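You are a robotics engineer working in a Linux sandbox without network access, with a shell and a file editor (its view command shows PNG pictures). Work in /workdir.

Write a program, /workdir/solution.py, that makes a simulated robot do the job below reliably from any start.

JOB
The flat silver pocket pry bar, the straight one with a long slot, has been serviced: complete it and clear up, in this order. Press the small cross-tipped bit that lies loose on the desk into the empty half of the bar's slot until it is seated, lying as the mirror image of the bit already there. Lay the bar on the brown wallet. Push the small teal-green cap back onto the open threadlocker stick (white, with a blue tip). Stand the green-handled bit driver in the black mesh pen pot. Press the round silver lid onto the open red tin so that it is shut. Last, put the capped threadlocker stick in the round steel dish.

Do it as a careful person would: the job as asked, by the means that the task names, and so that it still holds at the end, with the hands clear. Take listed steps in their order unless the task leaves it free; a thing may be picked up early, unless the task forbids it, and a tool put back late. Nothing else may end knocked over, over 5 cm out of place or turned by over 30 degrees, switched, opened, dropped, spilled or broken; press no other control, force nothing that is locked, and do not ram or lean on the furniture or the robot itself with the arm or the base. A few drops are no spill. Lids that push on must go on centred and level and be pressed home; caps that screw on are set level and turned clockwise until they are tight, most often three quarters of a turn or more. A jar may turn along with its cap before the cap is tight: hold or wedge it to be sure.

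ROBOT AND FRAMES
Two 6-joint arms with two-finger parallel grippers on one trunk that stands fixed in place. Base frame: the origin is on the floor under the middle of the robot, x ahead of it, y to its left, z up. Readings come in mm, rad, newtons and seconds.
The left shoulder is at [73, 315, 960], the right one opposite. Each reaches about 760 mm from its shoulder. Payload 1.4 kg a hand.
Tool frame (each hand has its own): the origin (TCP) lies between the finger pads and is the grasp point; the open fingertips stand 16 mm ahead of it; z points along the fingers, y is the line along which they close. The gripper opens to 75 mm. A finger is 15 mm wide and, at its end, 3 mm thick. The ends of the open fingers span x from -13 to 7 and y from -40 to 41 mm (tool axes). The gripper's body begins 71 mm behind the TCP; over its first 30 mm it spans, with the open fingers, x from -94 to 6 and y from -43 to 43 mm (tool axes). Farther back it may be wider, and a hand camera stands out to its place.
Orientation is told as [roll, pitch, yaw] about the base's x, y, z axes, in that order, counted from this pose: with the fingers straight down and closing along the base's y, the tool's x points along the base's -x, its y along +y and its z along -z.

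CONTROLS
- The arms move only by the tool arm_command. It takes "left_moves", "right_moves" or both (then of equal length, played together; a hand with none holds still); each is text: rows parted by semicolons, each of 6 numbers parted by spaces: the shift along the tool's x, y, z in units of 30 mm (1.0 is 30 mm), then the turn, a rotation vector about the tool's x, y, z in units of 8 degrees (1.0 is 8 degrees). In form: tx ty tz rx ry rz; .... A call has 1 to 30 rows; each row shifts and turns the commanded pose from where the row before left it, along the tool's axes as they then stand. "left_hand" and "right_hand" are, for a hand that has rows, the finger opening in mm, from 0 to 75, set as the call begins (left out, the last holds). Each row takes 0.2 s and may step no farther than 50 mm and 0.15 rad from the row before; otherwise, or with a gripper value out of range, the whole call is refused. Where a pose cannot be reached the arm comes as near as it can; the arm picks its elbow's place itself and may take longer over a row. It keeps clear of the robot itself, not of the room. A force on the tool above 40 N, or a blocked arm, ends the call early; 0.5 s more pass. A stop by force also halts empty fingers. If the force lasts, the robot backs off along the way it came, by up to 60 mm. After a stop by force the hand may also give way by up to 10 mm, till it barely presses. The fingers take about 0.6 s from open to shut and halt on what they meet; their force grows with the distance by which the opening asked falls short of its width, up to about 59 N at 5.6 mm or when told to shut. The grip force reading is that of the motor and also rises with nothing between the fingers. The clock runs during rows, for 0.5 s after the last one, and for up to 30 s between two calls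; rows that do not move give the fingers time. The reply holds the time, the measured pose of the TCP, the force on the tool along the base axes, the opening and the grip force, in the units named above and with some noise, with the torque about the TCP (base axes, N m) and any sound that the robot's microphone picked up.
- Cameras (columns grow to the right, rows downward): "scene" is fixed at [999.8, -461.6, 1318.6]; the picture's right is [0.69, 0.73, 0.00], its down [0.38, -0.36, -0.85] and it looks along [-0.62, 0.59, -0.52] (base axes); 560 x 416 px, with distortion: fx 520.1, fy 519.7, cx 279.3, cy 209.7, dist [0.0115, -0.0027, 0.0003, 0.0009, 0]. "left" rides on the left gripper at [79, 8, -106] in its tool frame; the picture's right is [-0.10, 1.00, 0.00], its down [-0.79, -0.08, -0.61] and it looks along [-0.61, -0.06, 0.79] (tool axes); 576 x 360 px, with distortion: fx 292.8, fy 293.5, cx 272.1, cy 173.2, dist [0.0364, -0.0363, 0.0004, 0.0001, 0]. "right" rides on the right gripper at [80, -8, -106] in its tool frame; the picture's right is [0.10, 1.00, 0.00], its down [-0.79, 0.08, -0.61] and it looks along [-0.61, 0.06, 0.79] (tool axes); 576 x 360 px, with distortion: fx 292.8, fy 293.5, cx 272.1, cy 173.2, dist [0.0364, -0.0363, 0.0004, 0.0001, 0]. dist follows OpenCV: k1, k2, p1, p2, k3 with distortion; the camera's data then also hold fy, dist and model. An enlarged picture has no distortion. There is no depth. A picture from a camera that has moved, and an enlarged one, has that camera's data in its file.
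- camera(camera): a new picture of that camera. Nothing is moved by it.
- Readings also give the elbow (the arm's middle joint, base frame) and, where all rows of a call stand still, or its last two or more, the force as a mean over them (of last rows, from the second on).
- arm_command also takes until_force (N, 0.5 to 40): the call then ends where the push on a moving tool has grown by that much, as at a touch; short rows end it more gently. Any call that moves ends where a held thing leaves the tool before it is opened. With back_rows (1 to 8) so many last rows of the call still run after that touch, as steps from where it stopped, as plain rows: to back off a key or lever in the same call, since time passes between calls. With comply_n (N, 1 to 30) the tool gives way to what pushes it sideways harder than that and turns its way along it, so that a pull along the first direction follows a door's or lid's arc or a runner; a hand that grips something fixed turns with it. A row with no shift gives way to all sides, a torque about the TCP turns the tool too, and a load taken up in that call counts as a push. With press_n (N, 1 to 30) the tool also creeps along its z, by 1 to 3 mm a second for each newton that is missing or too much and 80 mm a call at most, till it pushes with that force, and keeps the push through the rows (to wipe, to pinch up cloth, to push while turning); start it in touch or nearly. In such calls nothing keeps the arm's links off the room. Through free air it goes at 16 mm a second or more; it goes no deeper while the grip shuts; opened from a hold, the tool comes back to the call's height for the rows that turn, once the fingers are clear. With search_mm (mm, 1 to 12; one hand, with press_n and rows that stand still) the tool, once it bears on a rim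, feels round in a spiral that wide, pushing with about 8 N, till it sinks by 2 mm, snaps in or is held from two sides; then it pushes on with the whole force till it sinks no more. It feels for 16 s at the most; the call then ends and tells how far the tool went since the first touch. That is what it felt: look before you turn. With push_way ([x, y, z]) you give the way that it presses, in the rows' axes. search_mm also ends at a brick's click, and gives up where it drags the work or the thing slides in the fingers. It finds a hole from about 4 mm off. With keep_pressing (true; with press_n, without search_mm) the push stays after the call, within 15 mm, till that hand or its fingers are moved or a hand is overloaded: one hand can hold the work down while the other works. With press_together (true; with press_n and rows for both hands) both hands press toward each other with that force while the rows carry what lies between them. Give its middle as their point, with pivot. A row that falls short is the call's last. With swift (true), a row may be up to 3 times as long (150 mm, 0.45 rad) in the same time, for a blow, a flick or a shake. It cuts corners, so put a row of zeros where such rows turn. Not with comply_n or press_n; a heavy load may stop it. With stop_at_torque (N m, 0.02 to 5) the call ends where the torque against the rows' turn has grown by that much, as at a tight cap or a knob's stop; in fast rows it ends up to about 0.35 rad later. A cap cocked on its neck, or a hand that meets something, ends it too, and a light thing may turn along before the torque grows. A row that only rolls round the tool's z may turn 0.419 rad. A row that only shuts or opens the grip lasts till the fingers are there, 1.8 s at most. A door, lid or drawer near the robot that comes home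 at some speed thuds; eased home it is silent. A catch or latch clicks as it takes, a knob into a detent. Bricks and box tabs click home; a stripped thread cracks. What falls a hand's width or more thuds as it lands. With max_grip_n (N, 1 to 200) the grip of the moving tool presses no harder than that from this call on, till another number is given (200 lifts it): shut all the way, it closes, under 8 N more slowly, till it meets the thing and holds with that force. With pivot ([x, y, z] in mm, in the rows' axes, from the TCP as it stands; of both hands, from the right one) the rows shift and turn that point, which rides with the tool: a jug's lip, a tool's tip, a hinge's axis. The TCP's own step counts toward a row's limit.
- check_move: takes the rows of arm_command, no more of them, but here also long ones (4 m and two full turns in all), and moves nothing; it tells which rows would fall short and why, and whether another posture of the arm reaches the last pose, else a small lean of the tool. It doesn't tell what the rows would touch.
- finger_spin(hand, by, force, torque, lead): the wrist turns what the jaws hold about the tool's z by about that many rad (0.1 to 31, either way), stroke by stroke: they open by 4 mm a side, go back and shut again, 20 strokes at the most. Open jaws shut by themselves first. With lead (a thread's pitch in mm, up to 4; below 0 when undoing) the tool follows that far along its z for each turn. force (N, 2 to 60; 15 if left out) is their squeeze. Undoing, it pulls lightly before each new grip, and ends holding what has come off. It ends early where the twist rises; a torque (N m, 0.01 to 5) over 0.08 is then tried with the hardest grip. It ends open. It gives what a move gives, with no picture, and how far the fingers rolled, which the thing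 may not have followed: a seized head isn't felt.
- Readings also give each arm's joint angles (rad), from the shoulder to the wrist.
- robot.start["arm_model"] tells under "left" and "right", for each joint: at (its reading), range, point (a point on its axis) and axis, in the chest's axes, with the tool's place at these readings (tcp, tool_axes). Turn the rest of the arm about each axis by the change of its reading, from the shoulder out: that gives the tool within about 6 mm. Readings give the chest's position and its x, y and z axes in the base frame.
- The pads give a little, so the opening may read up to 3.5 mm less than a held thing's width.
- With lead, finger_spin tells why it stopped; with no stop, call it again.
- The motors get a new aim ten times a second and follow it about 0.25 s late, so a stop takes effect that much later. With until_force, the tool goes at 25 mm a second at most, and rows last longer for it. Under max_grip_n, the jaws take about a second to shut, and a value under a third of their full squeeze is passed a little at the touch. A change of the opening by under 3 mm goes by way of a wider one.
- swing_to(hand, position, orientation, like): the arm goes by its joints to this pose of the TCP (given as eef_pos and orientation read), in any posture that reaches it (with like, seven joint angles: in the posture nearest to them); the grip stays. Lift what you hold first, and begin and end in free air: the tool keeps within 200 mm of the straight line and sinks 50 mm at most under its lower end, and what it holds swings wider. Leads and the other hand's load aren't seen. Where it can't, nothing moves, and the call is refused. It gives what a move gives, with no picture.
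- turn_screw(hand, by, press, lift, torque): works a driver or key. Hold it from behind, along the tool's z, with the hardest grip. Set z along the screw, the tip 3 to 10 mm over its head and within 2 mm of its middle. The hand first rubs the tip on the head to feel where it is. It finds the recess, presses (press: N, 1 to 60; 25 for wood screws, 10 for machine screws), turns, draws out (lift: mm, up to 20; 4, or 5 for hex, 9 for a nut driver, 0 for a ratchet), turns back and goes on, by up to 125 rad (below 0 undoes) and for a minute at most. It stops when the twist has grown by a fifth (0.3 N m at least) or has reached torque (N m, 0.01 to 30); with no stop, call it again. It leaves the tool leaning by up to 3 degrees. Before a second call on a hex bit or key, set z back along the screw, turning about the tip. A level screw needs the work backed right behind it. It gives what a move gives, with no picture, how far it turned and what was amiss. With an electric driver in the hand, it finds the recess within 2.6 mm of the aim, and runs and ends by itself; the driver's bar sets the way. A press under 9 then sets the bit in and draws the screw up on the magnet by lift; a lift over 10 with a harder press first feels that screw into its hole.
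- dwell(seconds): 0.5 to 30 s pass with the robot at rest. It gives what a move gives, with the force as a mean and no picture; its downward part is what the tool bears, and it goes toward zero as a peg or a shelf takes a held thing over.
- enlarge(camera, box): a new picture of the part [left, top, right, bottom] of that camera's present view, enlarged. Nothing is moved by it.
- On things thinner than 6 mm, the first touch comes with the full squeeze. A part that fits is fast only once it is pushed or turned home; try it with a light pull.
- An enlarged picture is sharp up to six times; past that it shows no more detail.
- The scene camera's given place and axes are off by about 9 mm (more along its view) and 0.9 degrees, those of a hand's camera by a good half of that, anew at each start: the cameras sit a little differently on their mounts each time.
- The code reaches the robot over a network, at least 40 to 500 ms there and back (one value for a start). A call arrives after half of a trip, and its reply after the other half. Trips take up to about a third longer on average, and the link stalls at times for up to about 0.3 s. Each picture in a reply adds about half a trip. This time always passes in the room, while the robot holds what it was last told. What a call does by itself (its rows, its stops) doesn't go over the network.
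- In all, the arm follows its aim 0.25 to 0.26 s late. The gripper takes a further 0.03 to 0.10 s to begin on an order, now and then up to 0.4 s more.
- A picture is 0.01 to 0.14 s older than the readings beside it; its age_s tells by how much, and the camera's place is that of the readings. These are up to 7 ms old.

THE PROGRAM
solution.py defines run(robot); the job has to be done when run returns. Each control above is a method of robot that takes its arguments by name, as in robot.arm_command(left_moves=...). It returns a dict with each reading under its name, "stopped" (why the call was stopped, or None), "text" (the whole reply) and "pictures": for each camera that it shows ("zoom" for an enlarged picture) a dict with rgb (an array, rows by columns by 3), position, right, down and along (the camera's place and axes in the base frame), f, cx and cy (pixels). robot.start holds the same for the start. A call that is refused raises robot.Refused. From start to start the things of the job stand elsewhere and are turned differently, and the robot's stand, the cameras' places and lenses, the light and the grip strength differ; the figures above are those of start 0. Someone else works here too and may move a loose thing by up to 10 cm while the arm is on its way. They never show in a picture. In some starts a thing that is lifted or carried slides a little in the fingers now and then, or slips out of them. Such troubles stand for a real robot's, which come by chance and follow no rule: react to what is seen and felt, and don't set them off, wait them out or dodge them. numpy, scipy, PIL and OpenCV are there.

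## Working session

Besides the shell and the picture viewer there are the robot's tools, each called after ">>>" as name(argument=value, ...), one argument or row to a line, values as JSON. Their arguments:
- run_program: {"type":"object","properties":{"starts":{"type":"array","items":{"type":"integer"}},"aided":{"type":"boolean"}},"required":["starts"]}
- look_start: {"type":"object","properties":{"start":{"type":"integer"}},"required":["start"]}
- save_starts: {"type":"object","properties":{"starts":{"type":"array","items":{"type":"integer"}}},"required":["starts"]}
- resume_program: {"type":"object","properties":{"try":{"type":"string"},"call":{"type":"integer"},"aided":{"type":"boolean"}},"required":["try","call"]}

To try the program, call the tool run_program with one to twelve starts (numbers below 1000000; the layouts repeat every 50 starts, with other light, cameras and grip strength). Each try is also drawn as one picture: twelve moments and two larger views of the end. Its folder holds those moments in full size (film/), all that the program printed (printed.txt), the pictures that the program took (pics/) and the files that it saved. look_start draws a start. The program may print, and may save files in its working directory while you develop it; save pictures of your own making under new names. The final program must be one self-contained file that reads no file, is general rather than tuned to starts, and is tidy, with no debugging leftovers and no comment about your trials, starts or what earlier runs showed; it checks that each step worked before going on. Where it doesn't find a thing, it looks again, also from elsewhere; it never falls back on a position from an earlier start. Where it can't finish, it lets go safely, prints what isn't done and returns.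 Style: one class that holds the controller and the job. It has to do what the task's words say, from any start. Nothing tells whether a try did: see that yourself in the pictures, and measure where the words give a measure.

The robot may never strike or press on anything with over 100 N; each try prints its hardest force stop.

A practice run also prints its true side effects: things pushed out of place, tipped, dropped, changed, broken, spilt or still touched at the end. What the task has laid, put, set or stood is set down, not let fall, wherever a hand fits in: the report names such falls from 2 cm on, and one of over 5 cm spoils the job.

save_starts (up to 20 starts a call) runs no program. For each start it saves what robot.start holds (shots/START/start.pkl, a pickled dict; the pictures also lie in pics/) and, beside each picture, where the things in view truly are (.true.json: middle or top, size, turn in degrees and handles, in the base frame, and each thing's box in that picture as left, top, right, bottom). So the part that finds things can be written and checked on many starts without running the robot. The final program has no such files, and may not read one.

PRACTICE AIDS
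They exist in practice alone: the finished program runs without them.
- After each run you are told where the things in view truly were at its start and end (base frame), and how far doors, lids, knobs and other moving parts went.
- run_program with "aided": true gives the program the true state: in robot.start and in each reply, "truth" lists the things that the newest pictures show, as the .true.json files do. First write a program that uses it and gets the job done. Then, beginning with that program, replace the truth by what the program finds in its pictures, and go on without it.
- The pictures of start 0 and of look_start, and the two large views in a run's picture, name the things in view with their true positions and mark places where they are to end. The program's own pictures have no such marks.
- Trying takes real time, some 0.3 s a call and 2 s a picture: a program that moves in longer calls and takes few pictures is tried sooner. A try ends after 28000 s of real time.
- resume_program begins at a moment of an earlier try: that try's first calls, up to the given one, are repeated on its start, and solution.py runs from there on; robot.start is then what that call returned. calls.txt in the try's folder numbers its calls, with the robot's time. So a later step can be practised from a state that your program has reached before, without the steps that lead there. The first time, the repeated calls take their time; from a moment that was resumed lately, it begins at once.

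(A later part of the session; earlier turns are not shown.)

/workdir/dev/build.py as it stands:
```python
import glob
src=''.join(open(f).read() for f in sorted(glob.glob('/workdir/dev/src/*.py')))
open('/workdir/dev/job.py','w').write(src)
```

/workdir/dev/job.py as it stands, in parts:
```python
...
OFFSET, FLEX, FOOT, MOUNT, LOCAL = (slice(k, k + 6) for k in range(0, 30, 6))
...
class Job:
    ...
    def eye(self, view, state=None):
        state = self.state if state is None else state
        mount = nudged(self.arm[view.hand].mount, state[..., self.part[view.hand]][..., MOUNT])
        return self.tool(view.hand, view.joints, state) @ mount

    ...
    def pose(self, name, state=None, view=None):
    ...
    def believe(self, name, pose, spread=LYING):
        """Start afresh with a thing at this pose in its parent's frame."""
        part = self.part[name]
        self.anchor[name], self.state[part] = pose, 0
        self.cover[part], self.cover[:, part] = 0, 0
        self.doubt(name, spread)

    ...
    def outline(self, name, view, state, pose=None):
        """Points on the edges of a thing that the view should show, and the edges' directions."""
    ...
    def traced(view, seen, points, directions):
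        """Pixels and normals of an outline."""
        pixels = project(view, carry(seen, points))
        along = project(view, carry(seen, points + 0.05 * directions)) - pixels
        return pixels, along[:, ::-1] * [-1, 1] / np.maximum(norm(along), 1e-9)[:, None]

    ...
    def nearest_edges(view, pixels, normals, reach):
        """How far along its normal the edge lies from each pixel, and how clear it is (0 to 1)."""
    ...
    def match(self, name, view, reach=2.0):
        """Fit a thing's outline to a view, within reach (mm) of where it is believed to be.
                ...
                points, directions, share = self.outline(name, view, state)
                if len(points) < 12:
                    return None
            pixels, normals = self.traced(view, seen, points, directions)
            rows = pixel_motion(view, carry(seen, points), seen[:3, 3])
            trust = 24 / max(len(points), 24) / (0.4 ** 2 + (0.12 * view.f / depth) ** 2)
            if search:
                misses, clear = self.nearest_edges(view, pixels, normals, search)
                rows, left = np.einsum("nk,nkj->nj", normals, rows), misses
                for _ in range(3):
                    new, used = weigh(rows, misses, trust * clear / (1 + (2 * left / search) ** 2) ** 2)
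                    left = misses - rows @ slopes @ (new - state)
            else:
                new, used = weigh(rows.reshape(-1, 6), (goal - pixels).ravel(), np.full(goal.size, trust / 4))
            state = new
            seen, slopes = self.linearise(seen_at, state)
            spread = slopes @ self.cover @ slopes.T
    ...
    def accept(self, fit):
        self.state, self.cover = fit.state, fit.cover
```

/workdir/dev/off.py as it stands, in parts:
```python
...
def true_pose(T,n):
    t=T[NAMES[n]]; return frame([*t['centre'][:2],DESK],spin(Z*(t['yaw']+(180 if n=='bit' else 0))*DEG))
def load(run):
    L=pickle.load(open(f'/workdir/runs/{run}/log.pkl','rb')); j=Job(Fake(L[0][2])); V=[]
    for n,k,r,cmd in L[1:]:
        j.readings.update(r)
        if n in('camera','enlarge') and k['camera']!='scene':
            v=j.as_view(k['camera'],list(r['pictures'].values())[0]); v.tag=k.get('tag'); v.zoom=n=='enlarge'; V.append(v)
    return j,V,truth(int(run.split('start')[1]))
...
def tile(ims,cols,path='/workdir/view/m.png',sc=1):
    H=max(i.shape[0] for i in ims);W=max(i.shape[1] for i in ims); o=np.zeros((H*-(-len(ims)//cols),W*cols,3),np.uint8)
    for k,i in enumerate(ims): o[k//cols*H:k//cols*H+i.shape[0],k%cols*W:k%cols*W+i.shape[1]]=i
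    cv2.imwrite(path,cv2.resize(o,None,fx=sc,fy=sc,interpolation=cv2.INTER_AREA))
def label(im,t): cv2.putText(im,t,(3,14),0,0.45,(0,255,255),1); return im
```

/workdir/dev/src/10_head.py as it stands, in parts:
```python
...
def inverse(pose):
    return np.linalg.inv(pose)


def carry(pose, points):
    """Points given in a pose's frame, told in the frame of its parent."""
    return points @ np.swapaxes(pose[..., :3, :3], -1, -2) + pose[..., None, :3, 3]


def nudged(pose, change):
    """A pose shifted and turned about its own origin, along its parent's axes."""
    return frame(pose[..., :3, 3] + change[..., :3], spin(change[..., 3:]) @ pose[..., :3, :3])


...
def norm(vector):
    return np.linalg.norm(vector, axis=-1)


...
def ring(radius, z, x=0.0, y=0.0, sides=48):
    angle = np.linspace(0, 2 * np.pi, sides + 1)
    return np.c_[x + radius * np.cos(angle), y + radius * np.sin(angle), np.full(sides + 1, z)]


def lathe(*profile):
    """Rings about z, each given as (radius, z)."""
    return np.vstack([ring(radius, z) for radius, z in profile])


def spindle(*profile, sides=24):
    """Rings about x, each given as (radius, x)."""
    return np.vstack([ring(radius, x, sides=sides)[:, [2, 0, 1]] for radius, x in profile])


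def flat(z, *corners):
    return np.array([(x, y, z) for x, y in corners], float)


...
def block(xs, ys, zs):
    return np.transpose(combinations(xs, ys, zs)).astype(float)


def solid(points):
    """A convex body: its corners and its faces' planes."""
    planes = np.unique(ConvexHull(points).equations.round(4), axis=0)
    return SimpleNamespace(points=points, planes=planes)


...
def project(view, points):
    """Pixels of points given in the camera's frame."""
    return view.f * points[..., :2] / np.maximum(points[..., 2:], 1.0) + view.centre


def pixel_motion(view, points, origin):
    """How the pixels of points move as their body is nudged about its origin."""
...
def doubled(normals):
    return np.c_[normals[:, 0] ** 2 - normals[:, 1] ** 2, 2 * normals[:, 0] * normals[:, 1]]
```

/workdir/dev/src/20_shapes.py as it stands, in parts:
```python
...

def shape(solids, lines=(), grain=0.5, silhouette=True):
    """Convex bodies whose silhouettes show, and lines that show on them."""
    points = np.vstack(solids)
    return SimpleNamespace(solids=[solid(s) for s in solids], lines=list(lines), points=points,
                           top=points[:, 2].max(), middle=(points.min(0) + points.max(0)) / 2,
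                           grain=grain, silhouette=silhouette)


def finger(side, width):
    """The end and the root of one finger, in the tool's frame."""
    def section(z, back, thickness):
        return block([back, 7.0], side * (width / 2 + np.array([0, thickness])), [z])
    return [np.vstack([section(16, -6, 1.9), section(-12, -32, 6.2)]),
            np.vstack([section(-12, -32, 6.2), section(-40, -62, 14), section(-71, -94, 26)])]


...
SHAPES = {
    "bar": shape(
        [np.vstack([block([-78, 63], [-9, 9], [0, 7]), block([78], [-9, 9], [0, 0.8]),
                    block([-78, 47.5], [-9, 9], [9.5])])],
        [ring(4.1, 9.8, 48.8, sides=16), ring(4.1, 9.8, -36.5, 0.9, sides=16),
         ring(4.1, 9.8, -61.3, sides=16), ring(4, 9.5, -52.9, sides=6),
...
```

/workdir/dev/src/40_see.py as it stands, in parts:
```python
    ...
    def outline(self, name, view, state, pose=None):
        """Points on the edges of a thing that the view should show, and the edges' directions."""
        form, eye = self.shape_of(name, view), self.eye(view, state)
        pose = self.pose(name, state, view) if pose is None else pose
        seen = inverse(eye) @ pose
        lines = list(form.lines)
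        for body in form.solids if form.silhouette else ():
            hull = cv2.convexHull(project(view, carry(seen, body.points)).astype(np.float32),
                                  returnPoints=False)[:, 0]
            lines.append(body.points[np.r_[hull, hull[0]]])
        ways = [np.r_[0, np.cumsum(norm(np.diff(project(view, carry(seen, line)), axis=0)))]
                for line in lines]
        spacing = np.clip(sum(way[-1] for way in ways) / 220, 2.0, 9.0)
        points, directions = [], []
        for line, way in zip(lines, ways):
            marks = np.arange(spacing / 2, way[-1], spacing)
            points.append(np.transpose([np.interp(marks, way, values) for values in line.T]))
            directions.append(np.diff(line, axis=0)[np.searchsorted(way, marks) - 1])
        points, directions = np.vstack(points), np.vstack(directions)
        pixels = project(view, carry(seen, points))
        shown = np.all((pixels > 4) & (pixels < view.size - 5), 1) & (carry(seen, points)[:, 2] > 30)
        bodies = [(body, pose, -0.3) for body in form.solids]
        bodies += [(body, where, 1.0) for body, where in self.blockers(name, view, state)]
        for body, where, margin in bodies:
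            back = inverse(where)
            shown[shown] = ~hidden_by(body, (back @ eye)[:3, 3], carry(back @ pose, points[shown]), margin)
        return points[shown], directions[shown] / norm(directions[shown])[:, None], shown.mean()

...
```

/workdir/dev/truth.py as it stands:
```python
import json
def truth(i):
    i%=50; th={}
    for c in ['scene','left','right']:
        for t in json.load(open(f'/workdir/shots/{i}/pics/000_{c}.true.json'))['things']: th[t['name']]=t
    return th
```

>>> run_program(
  starts=[5,1],
  aided=true,
)

```text
start 5: the program ran to its end; ended at 19 s after 24 calls; force stops 0; side effects: none; picture: runs/010_start5/film.png
truly, at the start (base frame, mm): pocket pry bar middle [412.0, 341.0, 764.0], turned -47.0 degrees; wallet middle [491.0, 156.0, 769.0], turned 43.0 degrees; threadlocker stick middle [431.0, -137.0, 794.0], turned -91.0 degrees; magnetic bit handle middle [370.0, -69.0, 771.0], turned 139.0 degrees; pen pot middle [606.0, -231.0, 809.0], turned -53.0 degrees; lever-lid tin middle [309.0, 84.0, 789.0], turned 139.0 degrees; steel parts dish middle [591.0, 24.0, 781.0], turned 42.0 degrees; tip-end screw middle [445.0, 305.0, 767.0], turned -47.0 degrees; pry bar cover plate middle [403.0, 350.0, 768.0], turned -47.0 degrees; flat bit middle [404.0, 349.0, 766.0], turned -47.0 degrees; notch screw middle [387.0, 368.0, 767.0], turned -47.0 degrees; socket-end screw middle [370.0, 386.0, 767.0], turned -47.0 degrees; cross bit middle [341.0, 214.0, 763.0], turned -45.0 degrees; tin lid middle [276.0, 177.0, 764.0], turned -45.0 degrees; threadlocker cap middle [503.0, -62.0, 772.0], turned -45.0 degrees; wristwatch middle [743.0, 474.0, 765.0], turned -48.0 degrees
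truly, at the end (base frame, mm): pocket pry bar middle [412.0, 341.0, 764.0], turned -47.0 degrees; wallet middle [491.0, 156.0, 769.0], turned 43.0 degrees; threadlocker stick middle [431.0, -137.0, 794.0], turned -91.0 degrees; magnetic bit handle middle [370.0, -69.0, 771.0], turned 139.0 degrees; pen pot middle [606.0, -231.0, 809.0], turned -53.0 degrees; lever-lid tin middle [309.0, 84.0, 789.0], turned 139.0 degrees; steel parts dish middle [591.0, 24.0, 781.0], turned 42.0 degrees; cross bit middle [341.0, 214.0, 763.0], turned -45.0 degrees; tip-end screw middle [445.0, 305.0, 767.0], turned -47.0 degrees; tin lid middle [276.0, 177.0, 764.0], turned -45.0 degrees; flat bit middle [404.0, 349.0, 766.0], turned -47.0 degrees; pry bar cover plate middle [403.0, 350.0, 768.0], turned -47.0 degrees; threadlocker cap middle [503.0, -62.0, 772.0], turned -45.0 degrees; size eight star bit middle [816.0, 205.0, 783.0], turned 45.0 degrees; size ten star bit middle [833.0, 188.0, 783.0], turned 45.0 degrees; size fifteen star bit middle [850.0, 171.0, 783.0], turned 45.0 degrees
unreach [448.73453163 170.12117737 915.26278954] 28.529691852756695

start 1: the program ran to its end; ended at 20 s after 24 calls; force stops 0; side effects: none; picture: runs/010_start1/film.png
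truly, at the start (base frame, mm): pocket pry bar middle [475.0, 263.0, 764.0], turned -47.0 degrees; wallet middle [540.0, 106.0, 769.0], turned -45.0 degrees; threadlocker stick middle [498.0, -127.0, 794.0], turned -94.0 degrees; magnetic bit handle middle [530.0, -249.0, 771.0], turned 123.0 degrees; pen pot middle [764.0, -274.0, 809.0], turned -175.0 degrees; lever-lid tin middle [437.0, 3.0, 789.0], turned -152.0 degrees; steel parts dish middle [761.0, -1.0, 781.0], turned 156.0 degrees; socket-end screw middle [434.0, 308.0, 767.0], turned -47.0 degrees; notch screw middle [451.0, 290.0, 767.0], turned -47.0 degrees; pry bar cover plate middle [467.0, 272.0, 768.0], turned -47.0 degrees; flat bit middle [468.0, 271.0, 766.0], turned -47.0 degrees; cross bit middle [404.0, 136.0, 763.0], turned -45.0 degrees; tin lid middle [346.0, 106.0, 764.0], turned -45.0 degrees; threadlocker cap middle [567.0, -140.0, 772.0], turned -45.0 degrees; bunch of keys middle [700.0, 544.0, 763.0], turned -15.0 degrees; vernier calliper middle [70.0, 497.0, 763.0], turned -45.0 degrees
truly, at the end (base frame, mm): pocket pry bar middle [475.0, 263.0, 764.0], turned -47.0 degrees; wallet middle [540.0, 106.0, 769.0], turned -45.0 degrees; threadlocker stick middle [498.0, -127.0, 794.0], turned -94.0 degrees; magnetic bit handle middle [530.0, -249.0, 771.0], turned 123.0 degrees; pen pot middle [764.0, -274.0, 809.0], turned -175.0 degrees; lever-lid tin middle [437.0, 3.0, 789.0], turned -152.0 degrees; steel parts dish middle [761.0, -1.0, 781.0], turned 156.0 degrees; cross bit middle [404.0, 136.0, 763.0], turned -45.0 degrees; pry bar cover plate middle [467.0, 272.0, 768.0], turned -47.0 degrees; tin lid middle [346.0, 106.0, 764.0], turned -45.0 degrees; threadlocker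 cap middle [567.0, -140.0, 772.0], turned -45.0 degrees; size eight star bit middle [887.0, 134.0, 783.0], turned 45.0 degrees; size ten star bit middle [904.0, 117.0, 783.0], turned 45.0 degrees; two millimetre hex bit middle [905.0, 153.0, 783.0], turned 45.0 degrees; size fifteen star bit middle [921.0, 100.0, 783.0], turned 45.0 degrees; two and a half millimetre hex bit middle [922.0, 136.0, 783.0], turned 45.0 degrees
unreach [498.6847902  122.69823063 915.26278954] 73.15124780902434
```

```bash
cd /workdir/dev; cat > refine2.py <<'E'
"""offline: refine shape parameters over views; pose nudges are in the thing's own frame and may be shared by groups"""
from off import *
from scipy.spatial import cKDTree
def dense(j,name,v,state,pose):
    p,d,s=j.outline(name,v,state,pose)
    seen=inverse(j.eye(v,state))@pose
    return j.traced(v,seen,p,d)+(seen,p)
def refine(name,setter,p0,items,prior,rounds=7,reach=(4,3,2.5,2,2,1.5,1.5),sp=1.0):
    """items: list of [job,view,state,pose,group]"""
    keys=list(p0); p=np.array([p0[k] for k in keys],float); G=sorted({it[4] for it in items}); ch={g:np.zeros(6) for g in G}
    def setp(p): setter(SimpleNamespace(**dict(zip(keys,p))))
    def at(it): return it[3]@nudged(np.eye(4),ch[it[4]])
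    for r in range(rounds):
        setp(p); E=[]; rc=reach[min(r,len(reach)-1)]
        for it in items:
            px,n,seen,pts=dense(it[0],name,it[1],it[2],at(it))
            m,cl=it[0].nearest_edges(it[1],px,n,rc); E.append((px,n,m,cl,seen,pts))
        N=len(p)+6*len(G); A=[];b=[];rms=[]; Jp=[np.zeros((len(e[0]),len(p))) for e in E]
        for k in range(len(p)):
            q=p.copy(); q[k]+=0.05; setp(q)
            for i,it in enumerate(items):
                px2,n2,_,_=dense(it[0],name,it[1],it[2],at(it)); px,n,m,cl,seen,pts=E[i]
                dd,ii=cKDTree(np.c_[px2,8*doubled(n2)]).query(np.c_[px,8*doubled(n)])
                g=((px2[ii]-px)*n2[ii]).sum(1)*np.sign((n2[ii]*n).sum(1))
                Jp[i][:,k]=np.where((dd<5)&(abs(g)<0.12*it[1].f/seen[2,3]),g/0.05,0)
        setp(p)
        for i,it in enumerate(items):
            px,n,m,cl,seen,pts=E[i]; o=len(p)+6*G.index(it[4])
            rows=np.einsum('nk,nkj->nj',n,pixel_motion(it[1],carry(seen,pts),seen[:3,3]))@np.kron(np.eye(2),seen[:3,:3])
            w=np.sqrt(cl/(1+(m/(0.6*rc))**2)**2)/0.7
            a=np.zeros((len(m),N)); a[:,:len(p)]=Jp[i]; a[:,o:o+6]=rows
            A.append(a*w[:,None]); b.append(m*w); rms.append(np.mean(cl*(abs(m)<1)))
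        for i,g in enumerate(G):
            a=np.zeros((6,N)); a[:,len(p)+6*i:len(p)+6*i+6]=np.diag(1/prior); A.append(a); b.append(-ch[g]/prior)
        a=np.zeros((len(p),N)); a[:,:len(p)]=np.eye(len(p))/sp; A.append(a); b.append((np.array([p0[k] for k in keys])-p)/sp)
        x=np.linalg.lstsq(np.vstack(A),np.concatenate(b),rcond=None)[0]
        p=p+x[:len(p)]
        for i,g in enumerate(G): ch[g]=ch[g]+x[len(p)+6*i:len(p)+6*i+6]
    setp(p); print(name,{k:round(float(x),2) for k,x in zip(keys,p)},np.round(rms,2))
    return [at(it) for it in items],ch
def show(j,name,v,st,pose,up=1,gamma=.6,crop=None):
    im=cv2.resize((255*(v.rgb[:,:,::-1]/255)**gamma).astype(np.uint8),None,fx=up,fy=up,interpolation=cv2.INTER_CUBIC)
    P=(dense(j,name,v,st,pose)[0]+0.5)*up-0.5
    for a in P: cv2.circle(im,(int(a[0]*16),int(a[1]*16)),12,(0,255,0),-1,cv2.LINE_AA,4)
    if crop:
        c=np.clip((P.min(0)+P.max(0))/2-np.array(crop)/2,0,np.array(im.shape[1::-1])-crop).astype(int); im=im[c[1]:c[1]+crop[1],c[0]:c[0]+crop[0]]
    return im
E
cat > t4.py <<'E'
from refine2 import *
def setter(p):
    def finger(side,width):
        def sec(z,back,front,th): return block([back,front],side*(width/2+p.gap+np.array([0,th])),[z])
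        return [np.vstack([sec(16,p.b0,7,p.t0),sec(-12,p.b1,p.f1,p.t1)]),
            np.vstack([sec(-12,p.b1,p.f1,p.t1),sec(-40,-62,7,14),sec(-71,-94,7,26)])]
    job.finger=finger
p0=dict(b0=-6,t0=2.1,b1=-32,f1=7,t1=7,gap=0)
setter(SimpleNamespace(**p0))
items=[]
for g,run in enumerate(['010_start5','010_start1','004_start5']):
    j,V,T=load(run)
    if g==2: V=V[:8]+V[9:10]
    for v in V[:3]+V[7:]*(g==2):
        f=j.match('fingers',v)
        if f: j.accept(f)
    print(j.state[j.part['left']][MOUNT])
    items+=[[j,v,j.state,j.pose('fingers',None,v),g] for v in V if v.zoom]
P,ch=refine('fingers',setter,p0,items,np.r_[3,3,3,.01,.01,.01],sp=2); print(ch)
tile([show(it[0],'fingers',it[1],it[2],p) for it,p in list(zip(items,P))[:12]],3,sc=0.95)
E
python t4.py
```

```text
[-6.57  1.1   1.55  0.    0.   -0.  ]
[ 1.19 -4.8   5.71  0.    0.   -0.  ]
[-7.16  0.36  1.37 -0.01  0.01  0.  ]
fingers {'b0': -4.3, 't0': 2.71, 'b1': -29.47, 'f1': 7.94, 't1': 6.65, 'gap': 0.03} [0.61 0.9  0.84 0.81 0.75 0.63 0.64 0.38 0.2  0.71 0.55 0.72 0.69 0.52 0.43 0.45 0.49 0.49 0.13 0.16 0.28 0.87]
{0: array([-1.  , -0.  ,  1.71, -0.  , -0.01, -0.01]), 1: array([-1.02, -0.06,  1.17, -0.  ,  0.  , -0.01]), 2: array([-0.73, -0.08,  0.94, -0.01,  0.  , -0.01])}
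```

View /workdir/view/m.png

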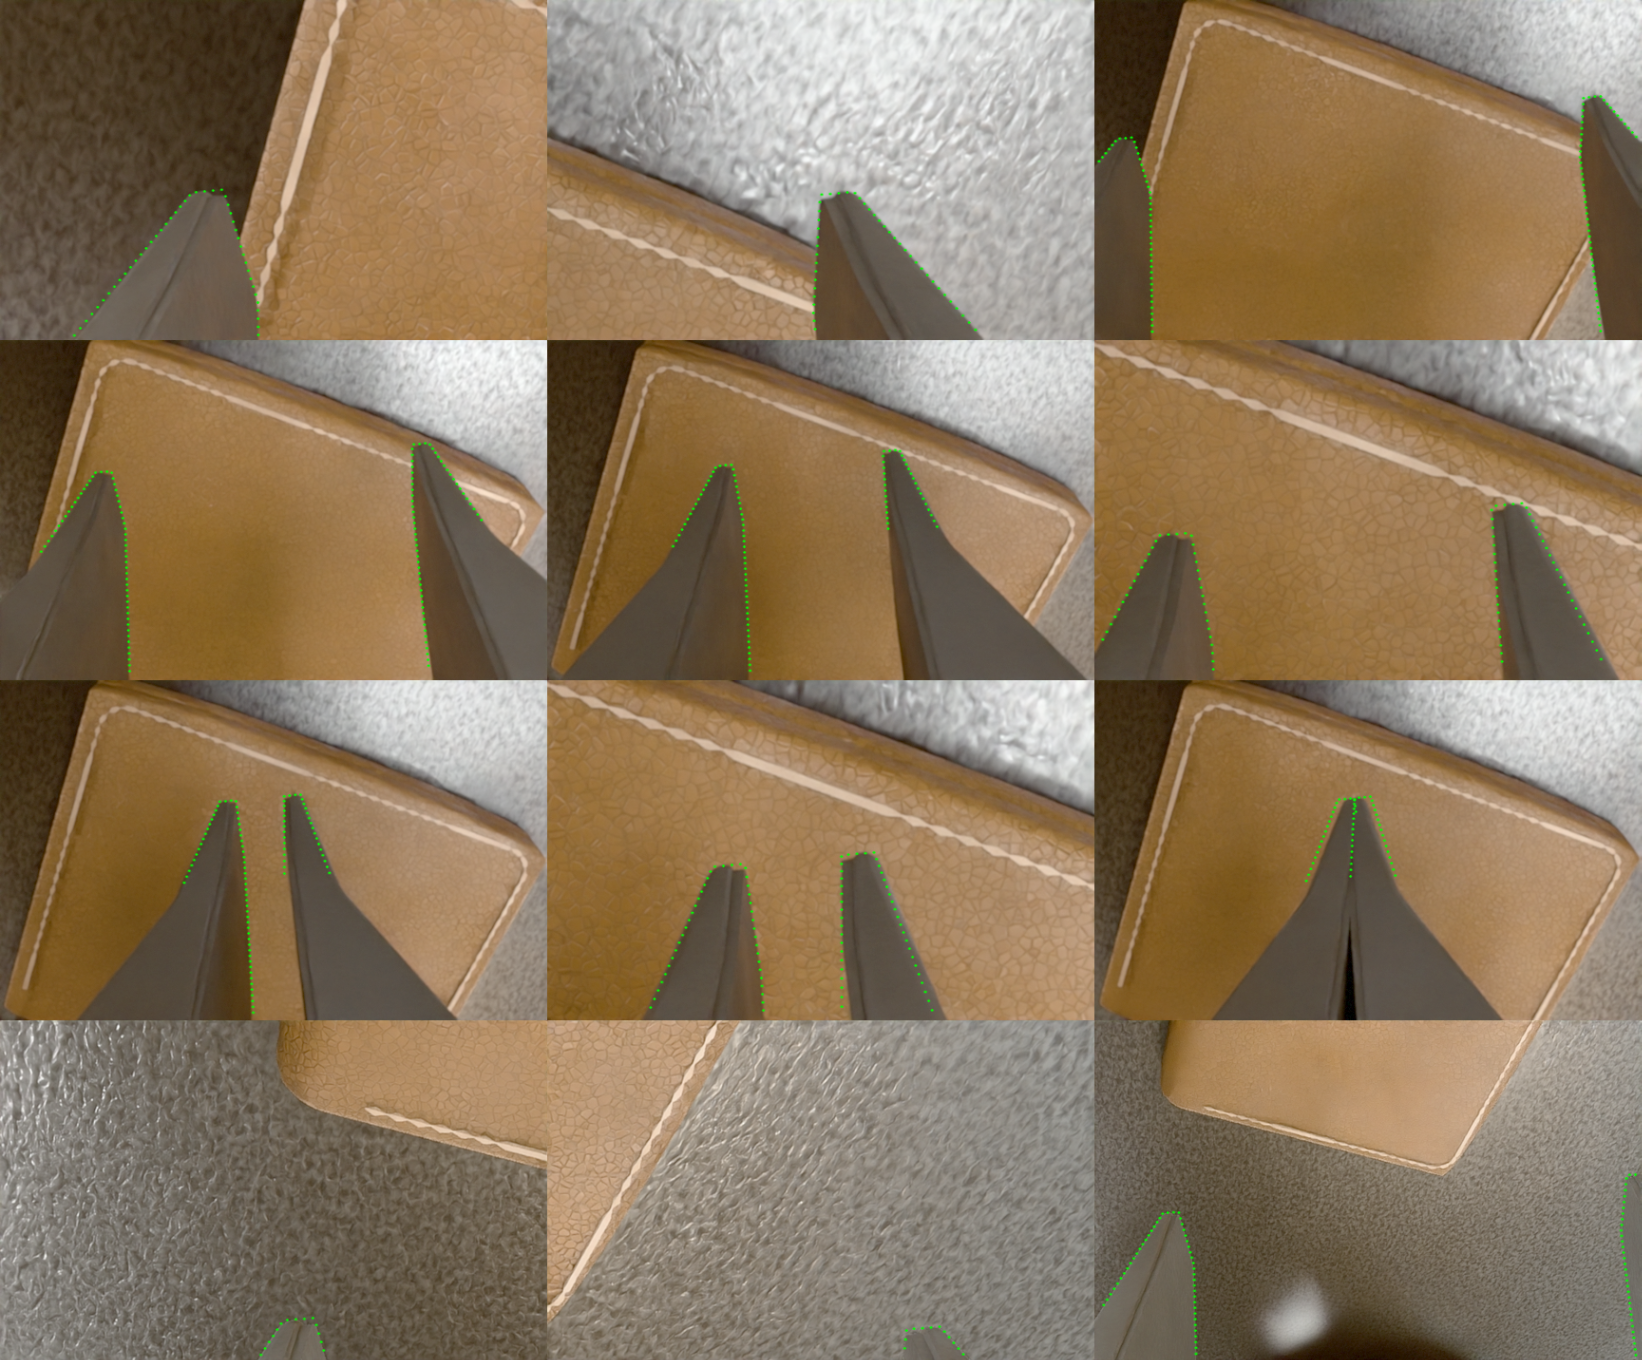

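```bash
cd /workdir/dev; cat > t4.py <<'E'
from refine2 import *
def setter(p):
    def finger(side,width):
        def sec(z,back,front,th): return block([back,front],side*(width/2+p.gap+np.array([0,th])),[z])
        return [np.vstack([sec(16,p.b0,7,p.t0),sec(4,p.bm,p.fm,p.tm),sec(-12,p.b1,p.f1,p.t1)]),
            np.vstack([sec(-12,p.b1,p.f1,p.t1),sec(-40,-62,7,14),sec(-71,-94,7,26)])]
    job.finger=finger
p0=dict(b0=-4.3,t0=2.5,bm=-15.4,fm=7.2,tm=4.7,b1=-29.5,f1=7,t1=7,gap=0)
for rep in range(2):
  setter(SimpleNamespace(**p0))
  items=[]
  for g,run in enumerate(['010_start5','010_start1','004_start5']):
    j,V,T=load(run)
    if g==2: V=V[:8]+V[9:10]
    print([v.width for v in V])
    for v in V: v.width=min([0,8,20,25,40,50,75],key=lambda w:abs(w-v.width))
    V=[v for v in V if v.width>0]
    for v in V:
        f=j.match('fingers',v)
        if f: j.accept(f); print(v.width,v.zoom,'%.2f %.1f'%(f.quality,f.surprise),f.state[j.part['left']][MOUNT][:3])
    items+=[[j,v,j.state,j.pose('fingers',None,v),g] for v in V if v.zoom and len(j.outline('fingers',v,j.state)[0])>30]
  P,ch=refine('fingers',setter,p0,items,np.r_[3,3,3,.003,.003,.003],sp=2,rounds=10); print(ch)
  break
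tile([show(it[0],'fingers',it[1],it[2],p) for it,p in list(zip(items,P))[:9]],3,sc=0.95)
E
python t4.py
```

```text
[75.0, 75.0, 75.0, 75.0, 50.1, 25.0, 25.0, 8.0, 8.0, 0.0, 0.0]
75 False 0.80 1.7 [-5.76  1.16  0.69]
75 True 0.17 0.0 [-5.77  1.16  0.68]
75 True 0.85 0.7 [-5.83  1.39  0.52]
75 True 0.56 0.3 [-5.93  1.67  0.47]
50 True 0.77 0.7 [-5.88  1.28  0.36]
25 True 0.82 0.5 [-5.94  1.06  0.22]
25 True 0.72 0.1 [-5.96  1.02  0.18]
8 True 0.75 0.0 [-5.99  1.    0.15]
8 True 0.65 0.0 [-6.01  1.01  0.14]
[74.8, 74.8, 74.8, 74.8, 50.0, 24.8, 24.8, 8.2, 8.2, 0.0, 0.0]
75 False 0.75 2.7 [ 1.93 -4.24  4.9 ]
75 True 0.76 1.5 [ 1.89 -4.08  4.64]
50 True 0.79 0.4 [ 1.77 -4.37  4.52]
25 True 0.70 0.0 [ 1.71 -4.36  4.47]
8 True 0.67 0.0 [ 1.69 -4.35  4.44]
[40.4, 19.9, 19.9, 8.0, 8.0, 0.0, 0.0, 74.6, 74.6]
40 False 0.96 2.1 [-5.62  0.56  1.77]
20 False 0.96 0.7 [-5.83  0.32  1.94]
20 True 0.38 0.0 [-5.83  0.37  1.96]
8 False 0.86 0.7 [-5.89  0.02  1.87]
8 True 0.29 0.0 [-5.88  0.    1.89]
75 False 0.71 2.7 [-6.13  0.05  1.16]
75 True 0.38 0.8 [-6.29 -0.03  1.09]
fingers {'b0': -4.03, 't0': 2.8, 'bm': -15.16, 'fm': 7.55, 'tm': 4.36, 'b1': -25.46, 'f1': 6.83, 't1': 7.68, 'gap': 0.04} [0.83 0.94 0.89 0.86 0.82 0.78 0.78 0.7  0.73 0.75 0.74 0.64 0.88 0.8  0.81]
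{0: array([-0.46, -0.03,  0.47, -0.  , -0.  , -0.01]), 1: array([-0.59, -0.01,  0.97,  0.01,  0.  ,  0.  ]), 2: array([-0.55,  0.04,  1.91, -0.01, -0.  , -0.01])}
```

```bash
cd /workdir/dev; sed -i 's/sec(16,p.b0,7,p.t0),sec(4,p.bm,p.fm,p.tm),sec(-12,p.b1,p.f1,p.t1)/sec(16,p.b0,7,p.t0),sec(-4,p.b1,7,p.t1)/; s/np.vstack(\[sec(-12,p.b1,p.f1,p.t1),sec(-40/np.vstack([sec(-4,p.b1,7,p.t1),sec(-40/; s/^p0=.*/p0=dict(b0=-4.2,t0=2.7,b1=-22,t1=5.7,gap=0)/' t4.py; python t4.py | tail -2
cat > t5.py <<'E'
from refine2 import *
j,V,T=load('005_start5')
for n in NAMES: j.believe(n,true_pose(T,n),np.r_[.3,.3,.1,.003,.003,.006])
inv={v:k for k,v in NAMES.items()}; ims=[]; I={}
for v in V:
    if not v.zoom:
        for n in ['fingers','bar','wallet','lid','tin','stick','cap','dish']:
            f=j.match(n,v)
            if f and f.quality>.5 and f.share>.3 and f.surprise<30: j.accept(f)
    else:
        n=inv[v.tag]; f=j.match(n,v)
        if f.quality>.4 and f.surprise<30: j.accept(f)
        I.setdefault(n,[]).append([j,v,f.state,j.pose(n,f.state),len(ims)])
        ims.append(label(show(j,n,v,f.state,j.pose(n,f.state)),'%s q%.2f s%.0f'%(n,f.quality,f.surprise)))
tile(ims,3,sc=0.95)
E
python - <<'E'
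s=open('/workdir/dev/src/20_shapes.py').read()
a=s.index('    return [np.vstack([section(16'); b=s.index('PALM')
s=s[:a]+'''    sections = [section(16, -4.2, 2.7), section(-4, -21.7, 5.7), section(-14, -31, 7.7),
                section(-71, -94, 26)]
    return [np.vstack(pair) for pair in zip(sections, sections[1:])]


'''+s[b:]
s=s.replace("The end and the root of one finger","One finger in three pieces, its end first")
open('/workdir/dev/src/20_shapes.py','w').write(s)
E
python t5.py
```

```text
fingers {'b0': -4.18, 't0': 2.73, 'b1': -21.99, 't1': 6.2, 'gap': 0.03} [0.91 0.88 0.94 0.89 0.85 0.72 0.78 0.71 0.64 0.66 0.72 0.26 0.52 0.13 0.82 0.81 0.73]
{0: array([-0.32, -0.05,  0.25, -0.  ,  0.  , -0.01]), 1: array([-0.02,  0.31, -0.46,  0.  ,  0.  ,  0.  ]), 2: array([-0.28,  0.07,  1.36, -0.01, -0.  , -0.  ])}
```

View /workdir/view/m.png

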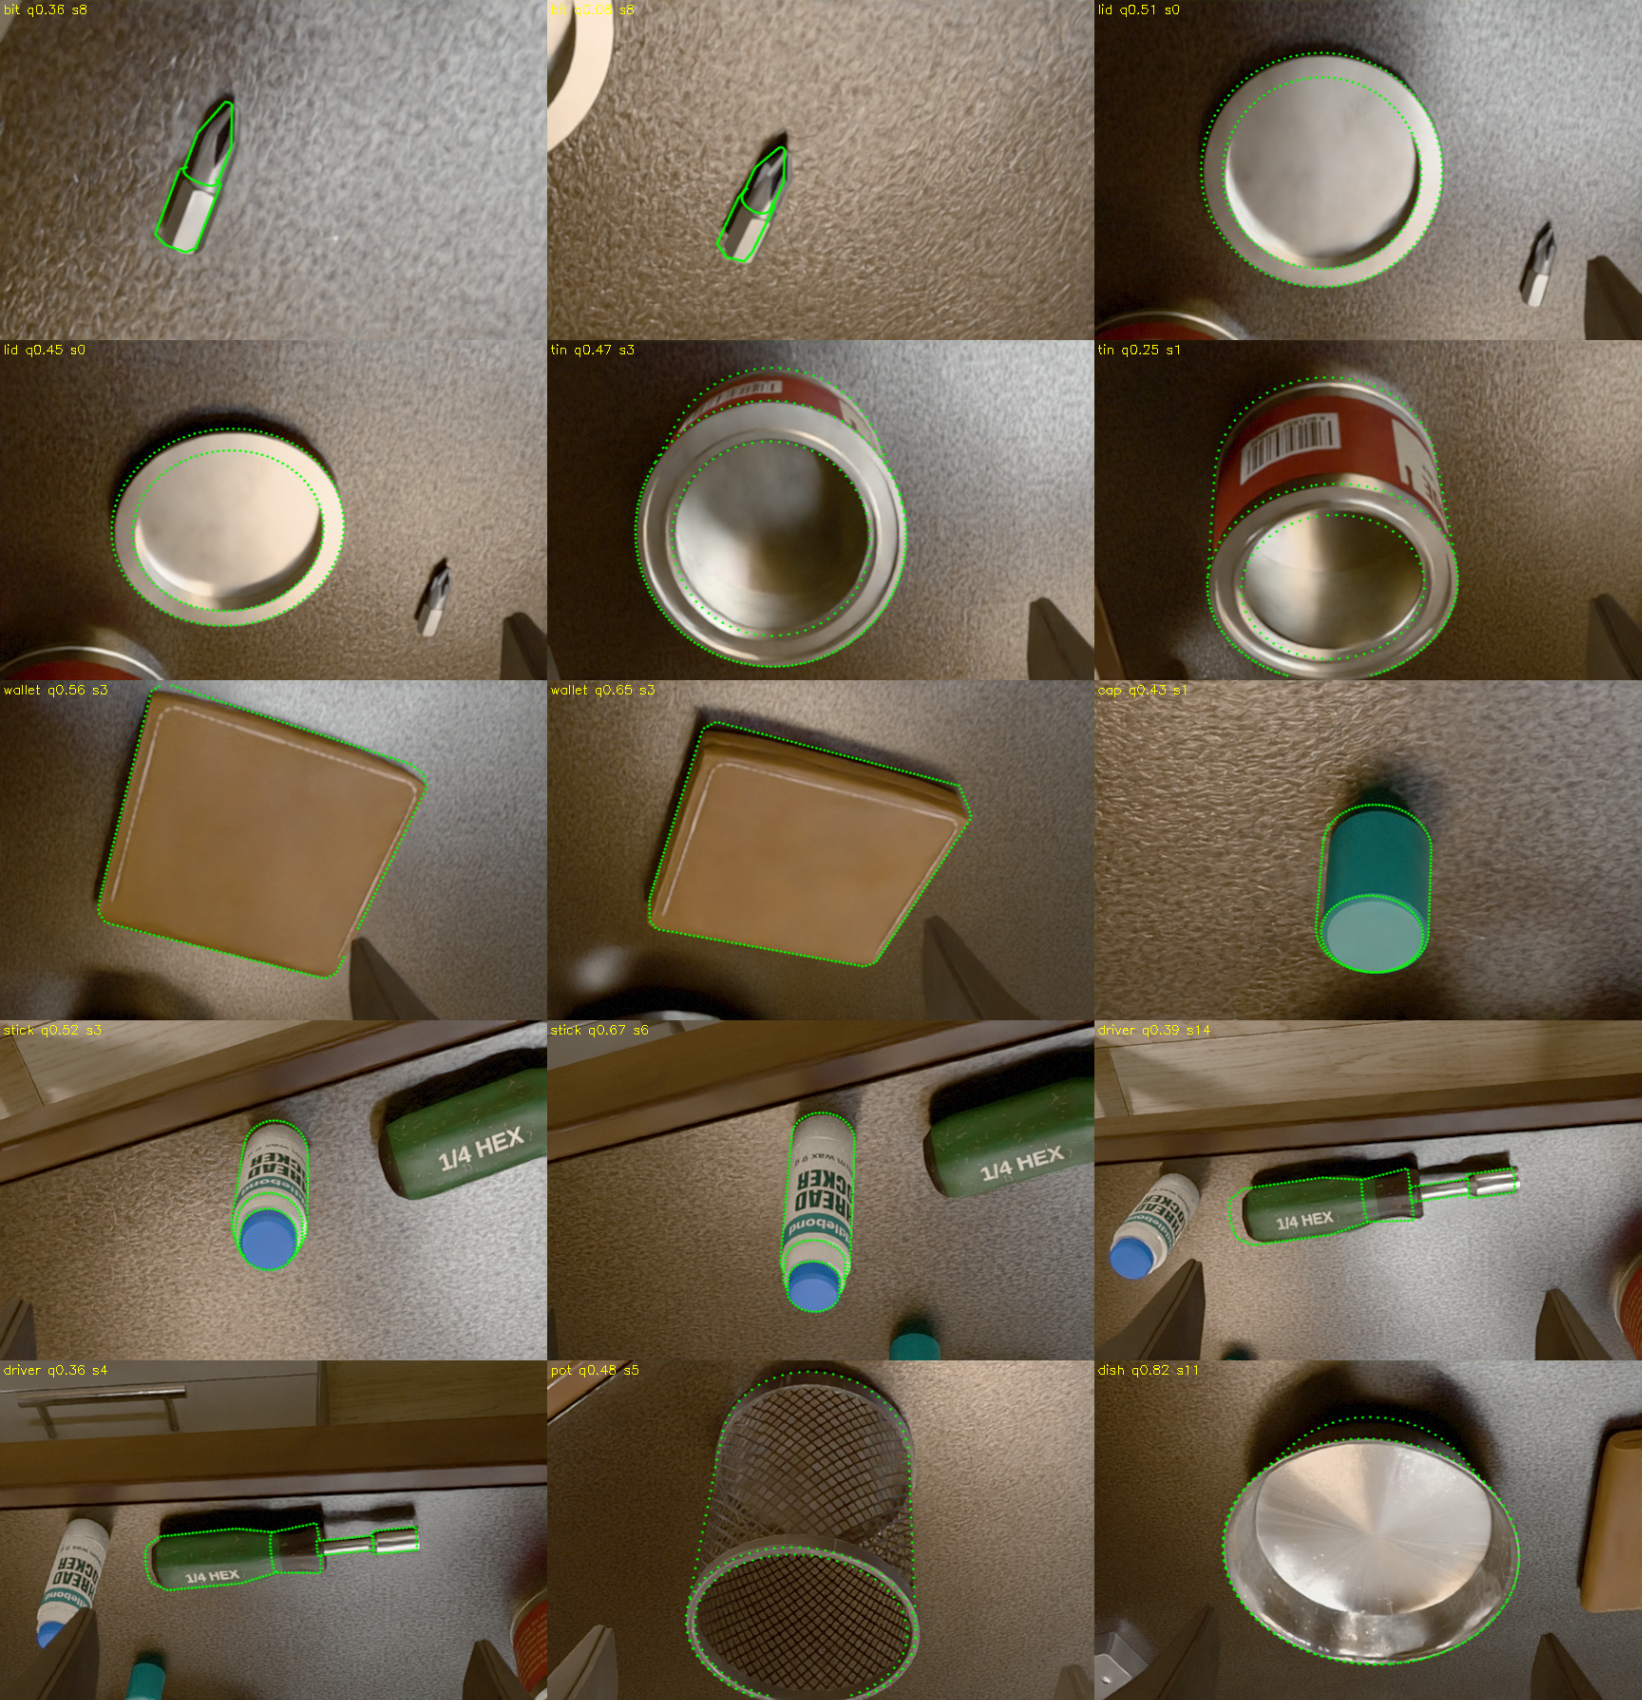

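```bash
cd /workdir/dev; python - <<'E'
s=open('src/20_shapes.py').read()
a=s.index('def shape('); b=s.index('def finger')
s=s[:a]+'''def shape(solids, lines=(), near=(), far=(), grain=0.5, silhouette=True):
    """Convex bodies and the lines that show on them; of some rings only one half shows."""
    points = np.vstack(solids)
    return SimpleNamespace(
        solids=[solid(s) for s in solids], grain=grain, silhouette=silhouette, points=points,
        lines=[(line, half) for group, half in ((lines, 0), (near, 1), (far, -1)) for line in group],
        top=points[:, 2].max(), middle=(points.min(0) + points.max(0)) / 2)


'''+s[b:]
s=s.replace("section(-4, -21.7, 5.7)","section(-4, -22, 6.0)")
open('src/20_shapes.py','w').write(s)
s=open('src/40_see.py').read()
a=s.index('        lines = list(form.lines)'); b=s.index('        bodies = [(body, pose, -0.3)')
s=s[:a]+'''        lines = list(form.lines)
        for body in form.solids if form.silhouette else ():
            hull = cv2.convexHull(project(view, carry(seen, body.points)).astype(np.float32),
                                  returnPoints=False)[:, 0]
            lines.append((body.points[np.r_[hull, hull[0]]], 0))
        ways = [np.r_[0, np.cumsum(norm(np.diff(project(view, carry(seen, line)), axis=0)))]
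                for line, _ in lines]
        spacing = np.clip(sum(way[-1] for way in ways) / 220, 2.0, 9.0)
        points, directions = [], []
        for (line, half), way in zip(lines, ways):
            marks = np.arange(spacing / 2, way[-1], spacing)
            spots = np.transpose([np.interp(marks, way, values) for values in line.T])
            facing = half * np.sum(spots[:, :2] * (inverse(seen)[:2, 3] - spots[:, :2]), 1) >= 0
            points.append(spots[facing])
            directions.append(np.diff(line, axis=0)[np.searchsorted(way, marks[facing]) - 1])
        points, directions = np.vstack(points), np.vstack(directions)
        pixels = project(view, carry(seen, points))
        shown = np.all((pixels > 4) & (pixels < view.size - 5), 1) & (carry(seen, points)[:, 2] > 30)
'''+s[b:]
s=s.replace('''        bodies = [(body, pose, -0.3) for body in form.solids]
''','''        bodies = [(body, pose, -0.3) for body in form.solids if not form.hollow]
''')
open('src/40_see.py','w').write(s)
s=open('src/20_shapes.py').read()
s=s.replace("silhouette=True):","silhouette=True, hollow=False):").replace("silhouette=silhouette, points=points,","silhouette=silhouette, hollow=hollow,").replace("        top=points","        points=points, top=points")
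open('src/20_shapes.py','w').write(s)
E
cat > shp.py <<'E'
from refine2 import *
def hexagon(r,x): return spindle((r,x),sides=6)+3.18*Z
M=dict(
 bit=(lambda p: shape([spindle((3.67,-12.5),(3.67,p.s),sides=6)+3.18*Z,spindle((p.r,p.s),(p.r,p.c),(p.t,12.5))+3.18*Z],
      [flat(6.36,(-12.5,-1.83),(p.s,-1.83),(p.s,1.83),(-12.5,1.83),(-12.5,-1.83))],grain=.25),dict(s=-1.3,r=2.9,c=5,t=.6)),
 lid=(lambda p: shape([lathe((34,p.z0),(34,7))],far=[ring(p.r,7)]),dict(z0=6.3,r=27.8)),
 tin=(lambda p: shape([lathe((p.rb,0),(36.5,p.zt))],near=[ring(p.r1,p.z1)],far=[ring(p.r2,p.z2)],hollow=True),dict(rb=36.5,zt=56,r1=28,z1=56,r2=28,z2=50)),
 cap=(lambda p: shape([lathe((p.rb,0),(10,p.z),(p.rt,24))],near=[ring(p.rt,24)],grain=.4),dict(rb=10,z=23,rt=9.3)),
 stick=(lambda p: shape([lathe((p.r2,p.z1),(p.r2,67.3),(p.r2-.7,68)),lathe((p.r1,p.z0),(p.r1,p.z1)),lathe((10,0),(10,p.z0))],grain=.4),dict(r2=7.3,z1=62,r1=8.7,z0=55)),
 driver=(lambda p: shape([spindle((p.a,p.xa),(p.b,p.xb),(p.c,p.xc),(p.d,p.xd))+11.5*Z,spindle((p.d,p.xd),(p.e,p.xe))+11.5*Z,spindle((p.f,p.xe),(p.f,p.xf))+11.5*Z,spindle((p.g,p.xf),(p.g,61))+11.5*Z]),
      dict(a=9,xa=-60,b=12,xb=-53,c=12.3,xc=-20,d=9,xd=-3,e=11,xe=17,f=3.2,xf=42,g=5)),
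 pot=(lambda p: shape([lathe((p.rb,0),(40,97))],far=[ring(p.ri,p.zi)],near=[ring(p.rn,98),ring(40,p.zn)],hollow=True,grain=1),dict(rb=37.5,ri=38,zi=94,rn=38,zn=93)),
 dish=(lambda p: shape([lathe((60,0),(73,42))],[ring(73,41.5)],far=[ring(p.r,p.z)],silhouette=False,hollow=True,grain=1),dict(r=58,z=1)),
 wallet=(lambda p: shape([np.vstack([block([-p.a,p.a],[4-p.b,p.b-4],[2,16]),block([4-p.a,p.a-4],[-p.b,p.b],[2,16]),block([4-p.a,p.a-4],[4-p.b,p.b-4],[0,18])])],grain=1),dict(a=55,b=46)),
)
def setall():
    for n,(mk,p) in M.items(): SHAPES[n]=mk(SimpleNamespace(**p))
E
cat > t5.py <<'E'
from shp import *
setall()
j,V,T=load('005_start5')
for n in NAMES: j.believe(n,true_pose(T,n),np.r_[.3,.3,.1,.003,.003,.006])
inv={v:k for k,v in NAMES.items()}; ims=[]; I={}
for rep in range(2):
  for v in V:
    if not v.zoom:
        for n in ['fingers','bar','wallet','lid','tin','stick','cap','dish']:
            f=j.match(n,v)
            if f and f.quality>.5 and f.share>.3 and f.surprise<30: j.accept(f)
    else:
        n=inv[v.tag]; f=j.match(n,v)
        if f.quality>.4 and f.surprise<30: j.accept(f)
        if rep: I.setdefault(n,[]).append([j,v,f.state,j.pose(n,f.state),len(I.get(n,[]))])
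for n,items in I.items():
    P,ch=refine(n,lambda p:SHAPES.__setitem__(n,M[n][0](p)),M[n][1],items,np.r_[2,2,2,.01,.01,.02],sp=2,rounds=8); print([c[:3] for c in ch.values()])
    ims+=[label(show(j,n,it[1],it[2],p),n) for it,p in zip(items,P)]
tile(ims,3,sc=0.95)
E
python t5.py
```

```text
bit {'s': -1.34, 'r': 2.99, 'c': 6.0, 't': 0.42} [0.68 0.56]
[array([-0.22,  0.12,  0.66]), array([-1.26, -0.54, -1.88])]
lid {'z0': 6.24, 'r': 27.71} [0.89 0.96]
[array([-0.11,  0.06, -1.24]), array([ 0.98,  0.87, -1.98])]
tin {'rb': 36.77, 'zt': 55.63, 'r1': 28.14, 'z1': 52.04, 'r2': 28.31, 'z2': 48.59} [0.38 0.56]
[array([-0.64,  0.52, -2.86]), array([-2.05, -1.02, -1.81])]
wallet {'a': 54.32, 'b': 46.03} [0.71 0.67]
[array([ 1.18, -1.83, -2.13]), array([-0.73,  1.22,  1.52])]
cap {'rb': 9.93, 'z': 22.98, 'rt': 9.02} [0.94]
[array([ 0.05,  1.16, -0.95])]
stick {'r2': 7.38, 'z1': 62.77, 'r1': 8.56, 'z0': 55.63} [0.75 0.75]
[array([ 0.14,  0.93, -3.34]), array([-0.05,  0.12,  0.11])]
driver {'a': 8.93, 'xa': -59.98, 'b': 12.19, 'xb': -51.52, 'c': 12.36, 'xc': -16.35, 'd': 9.07, 'xd': -3.14, 'e': 9.31, 'xe': 16.02, 'f': 3.08, 'xf': 40.92, 'g': 4.88} [0.48 0.51]
[array([ 0.67, -0.51, -0.73]), array([ 1.35, -0.18,  0.01])]
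pot {'rb': 36.9, 'ri': 37.84, 'zi': 94.65, 'rn': 37.82, 'zn': 93.04} [0.29]
[array([-1.75, -1.77,  0.74])]
dish {'r': 57.84, 'z': 1.67} [0.56]
[array([-2.58,  0.07,  2.63])]
```

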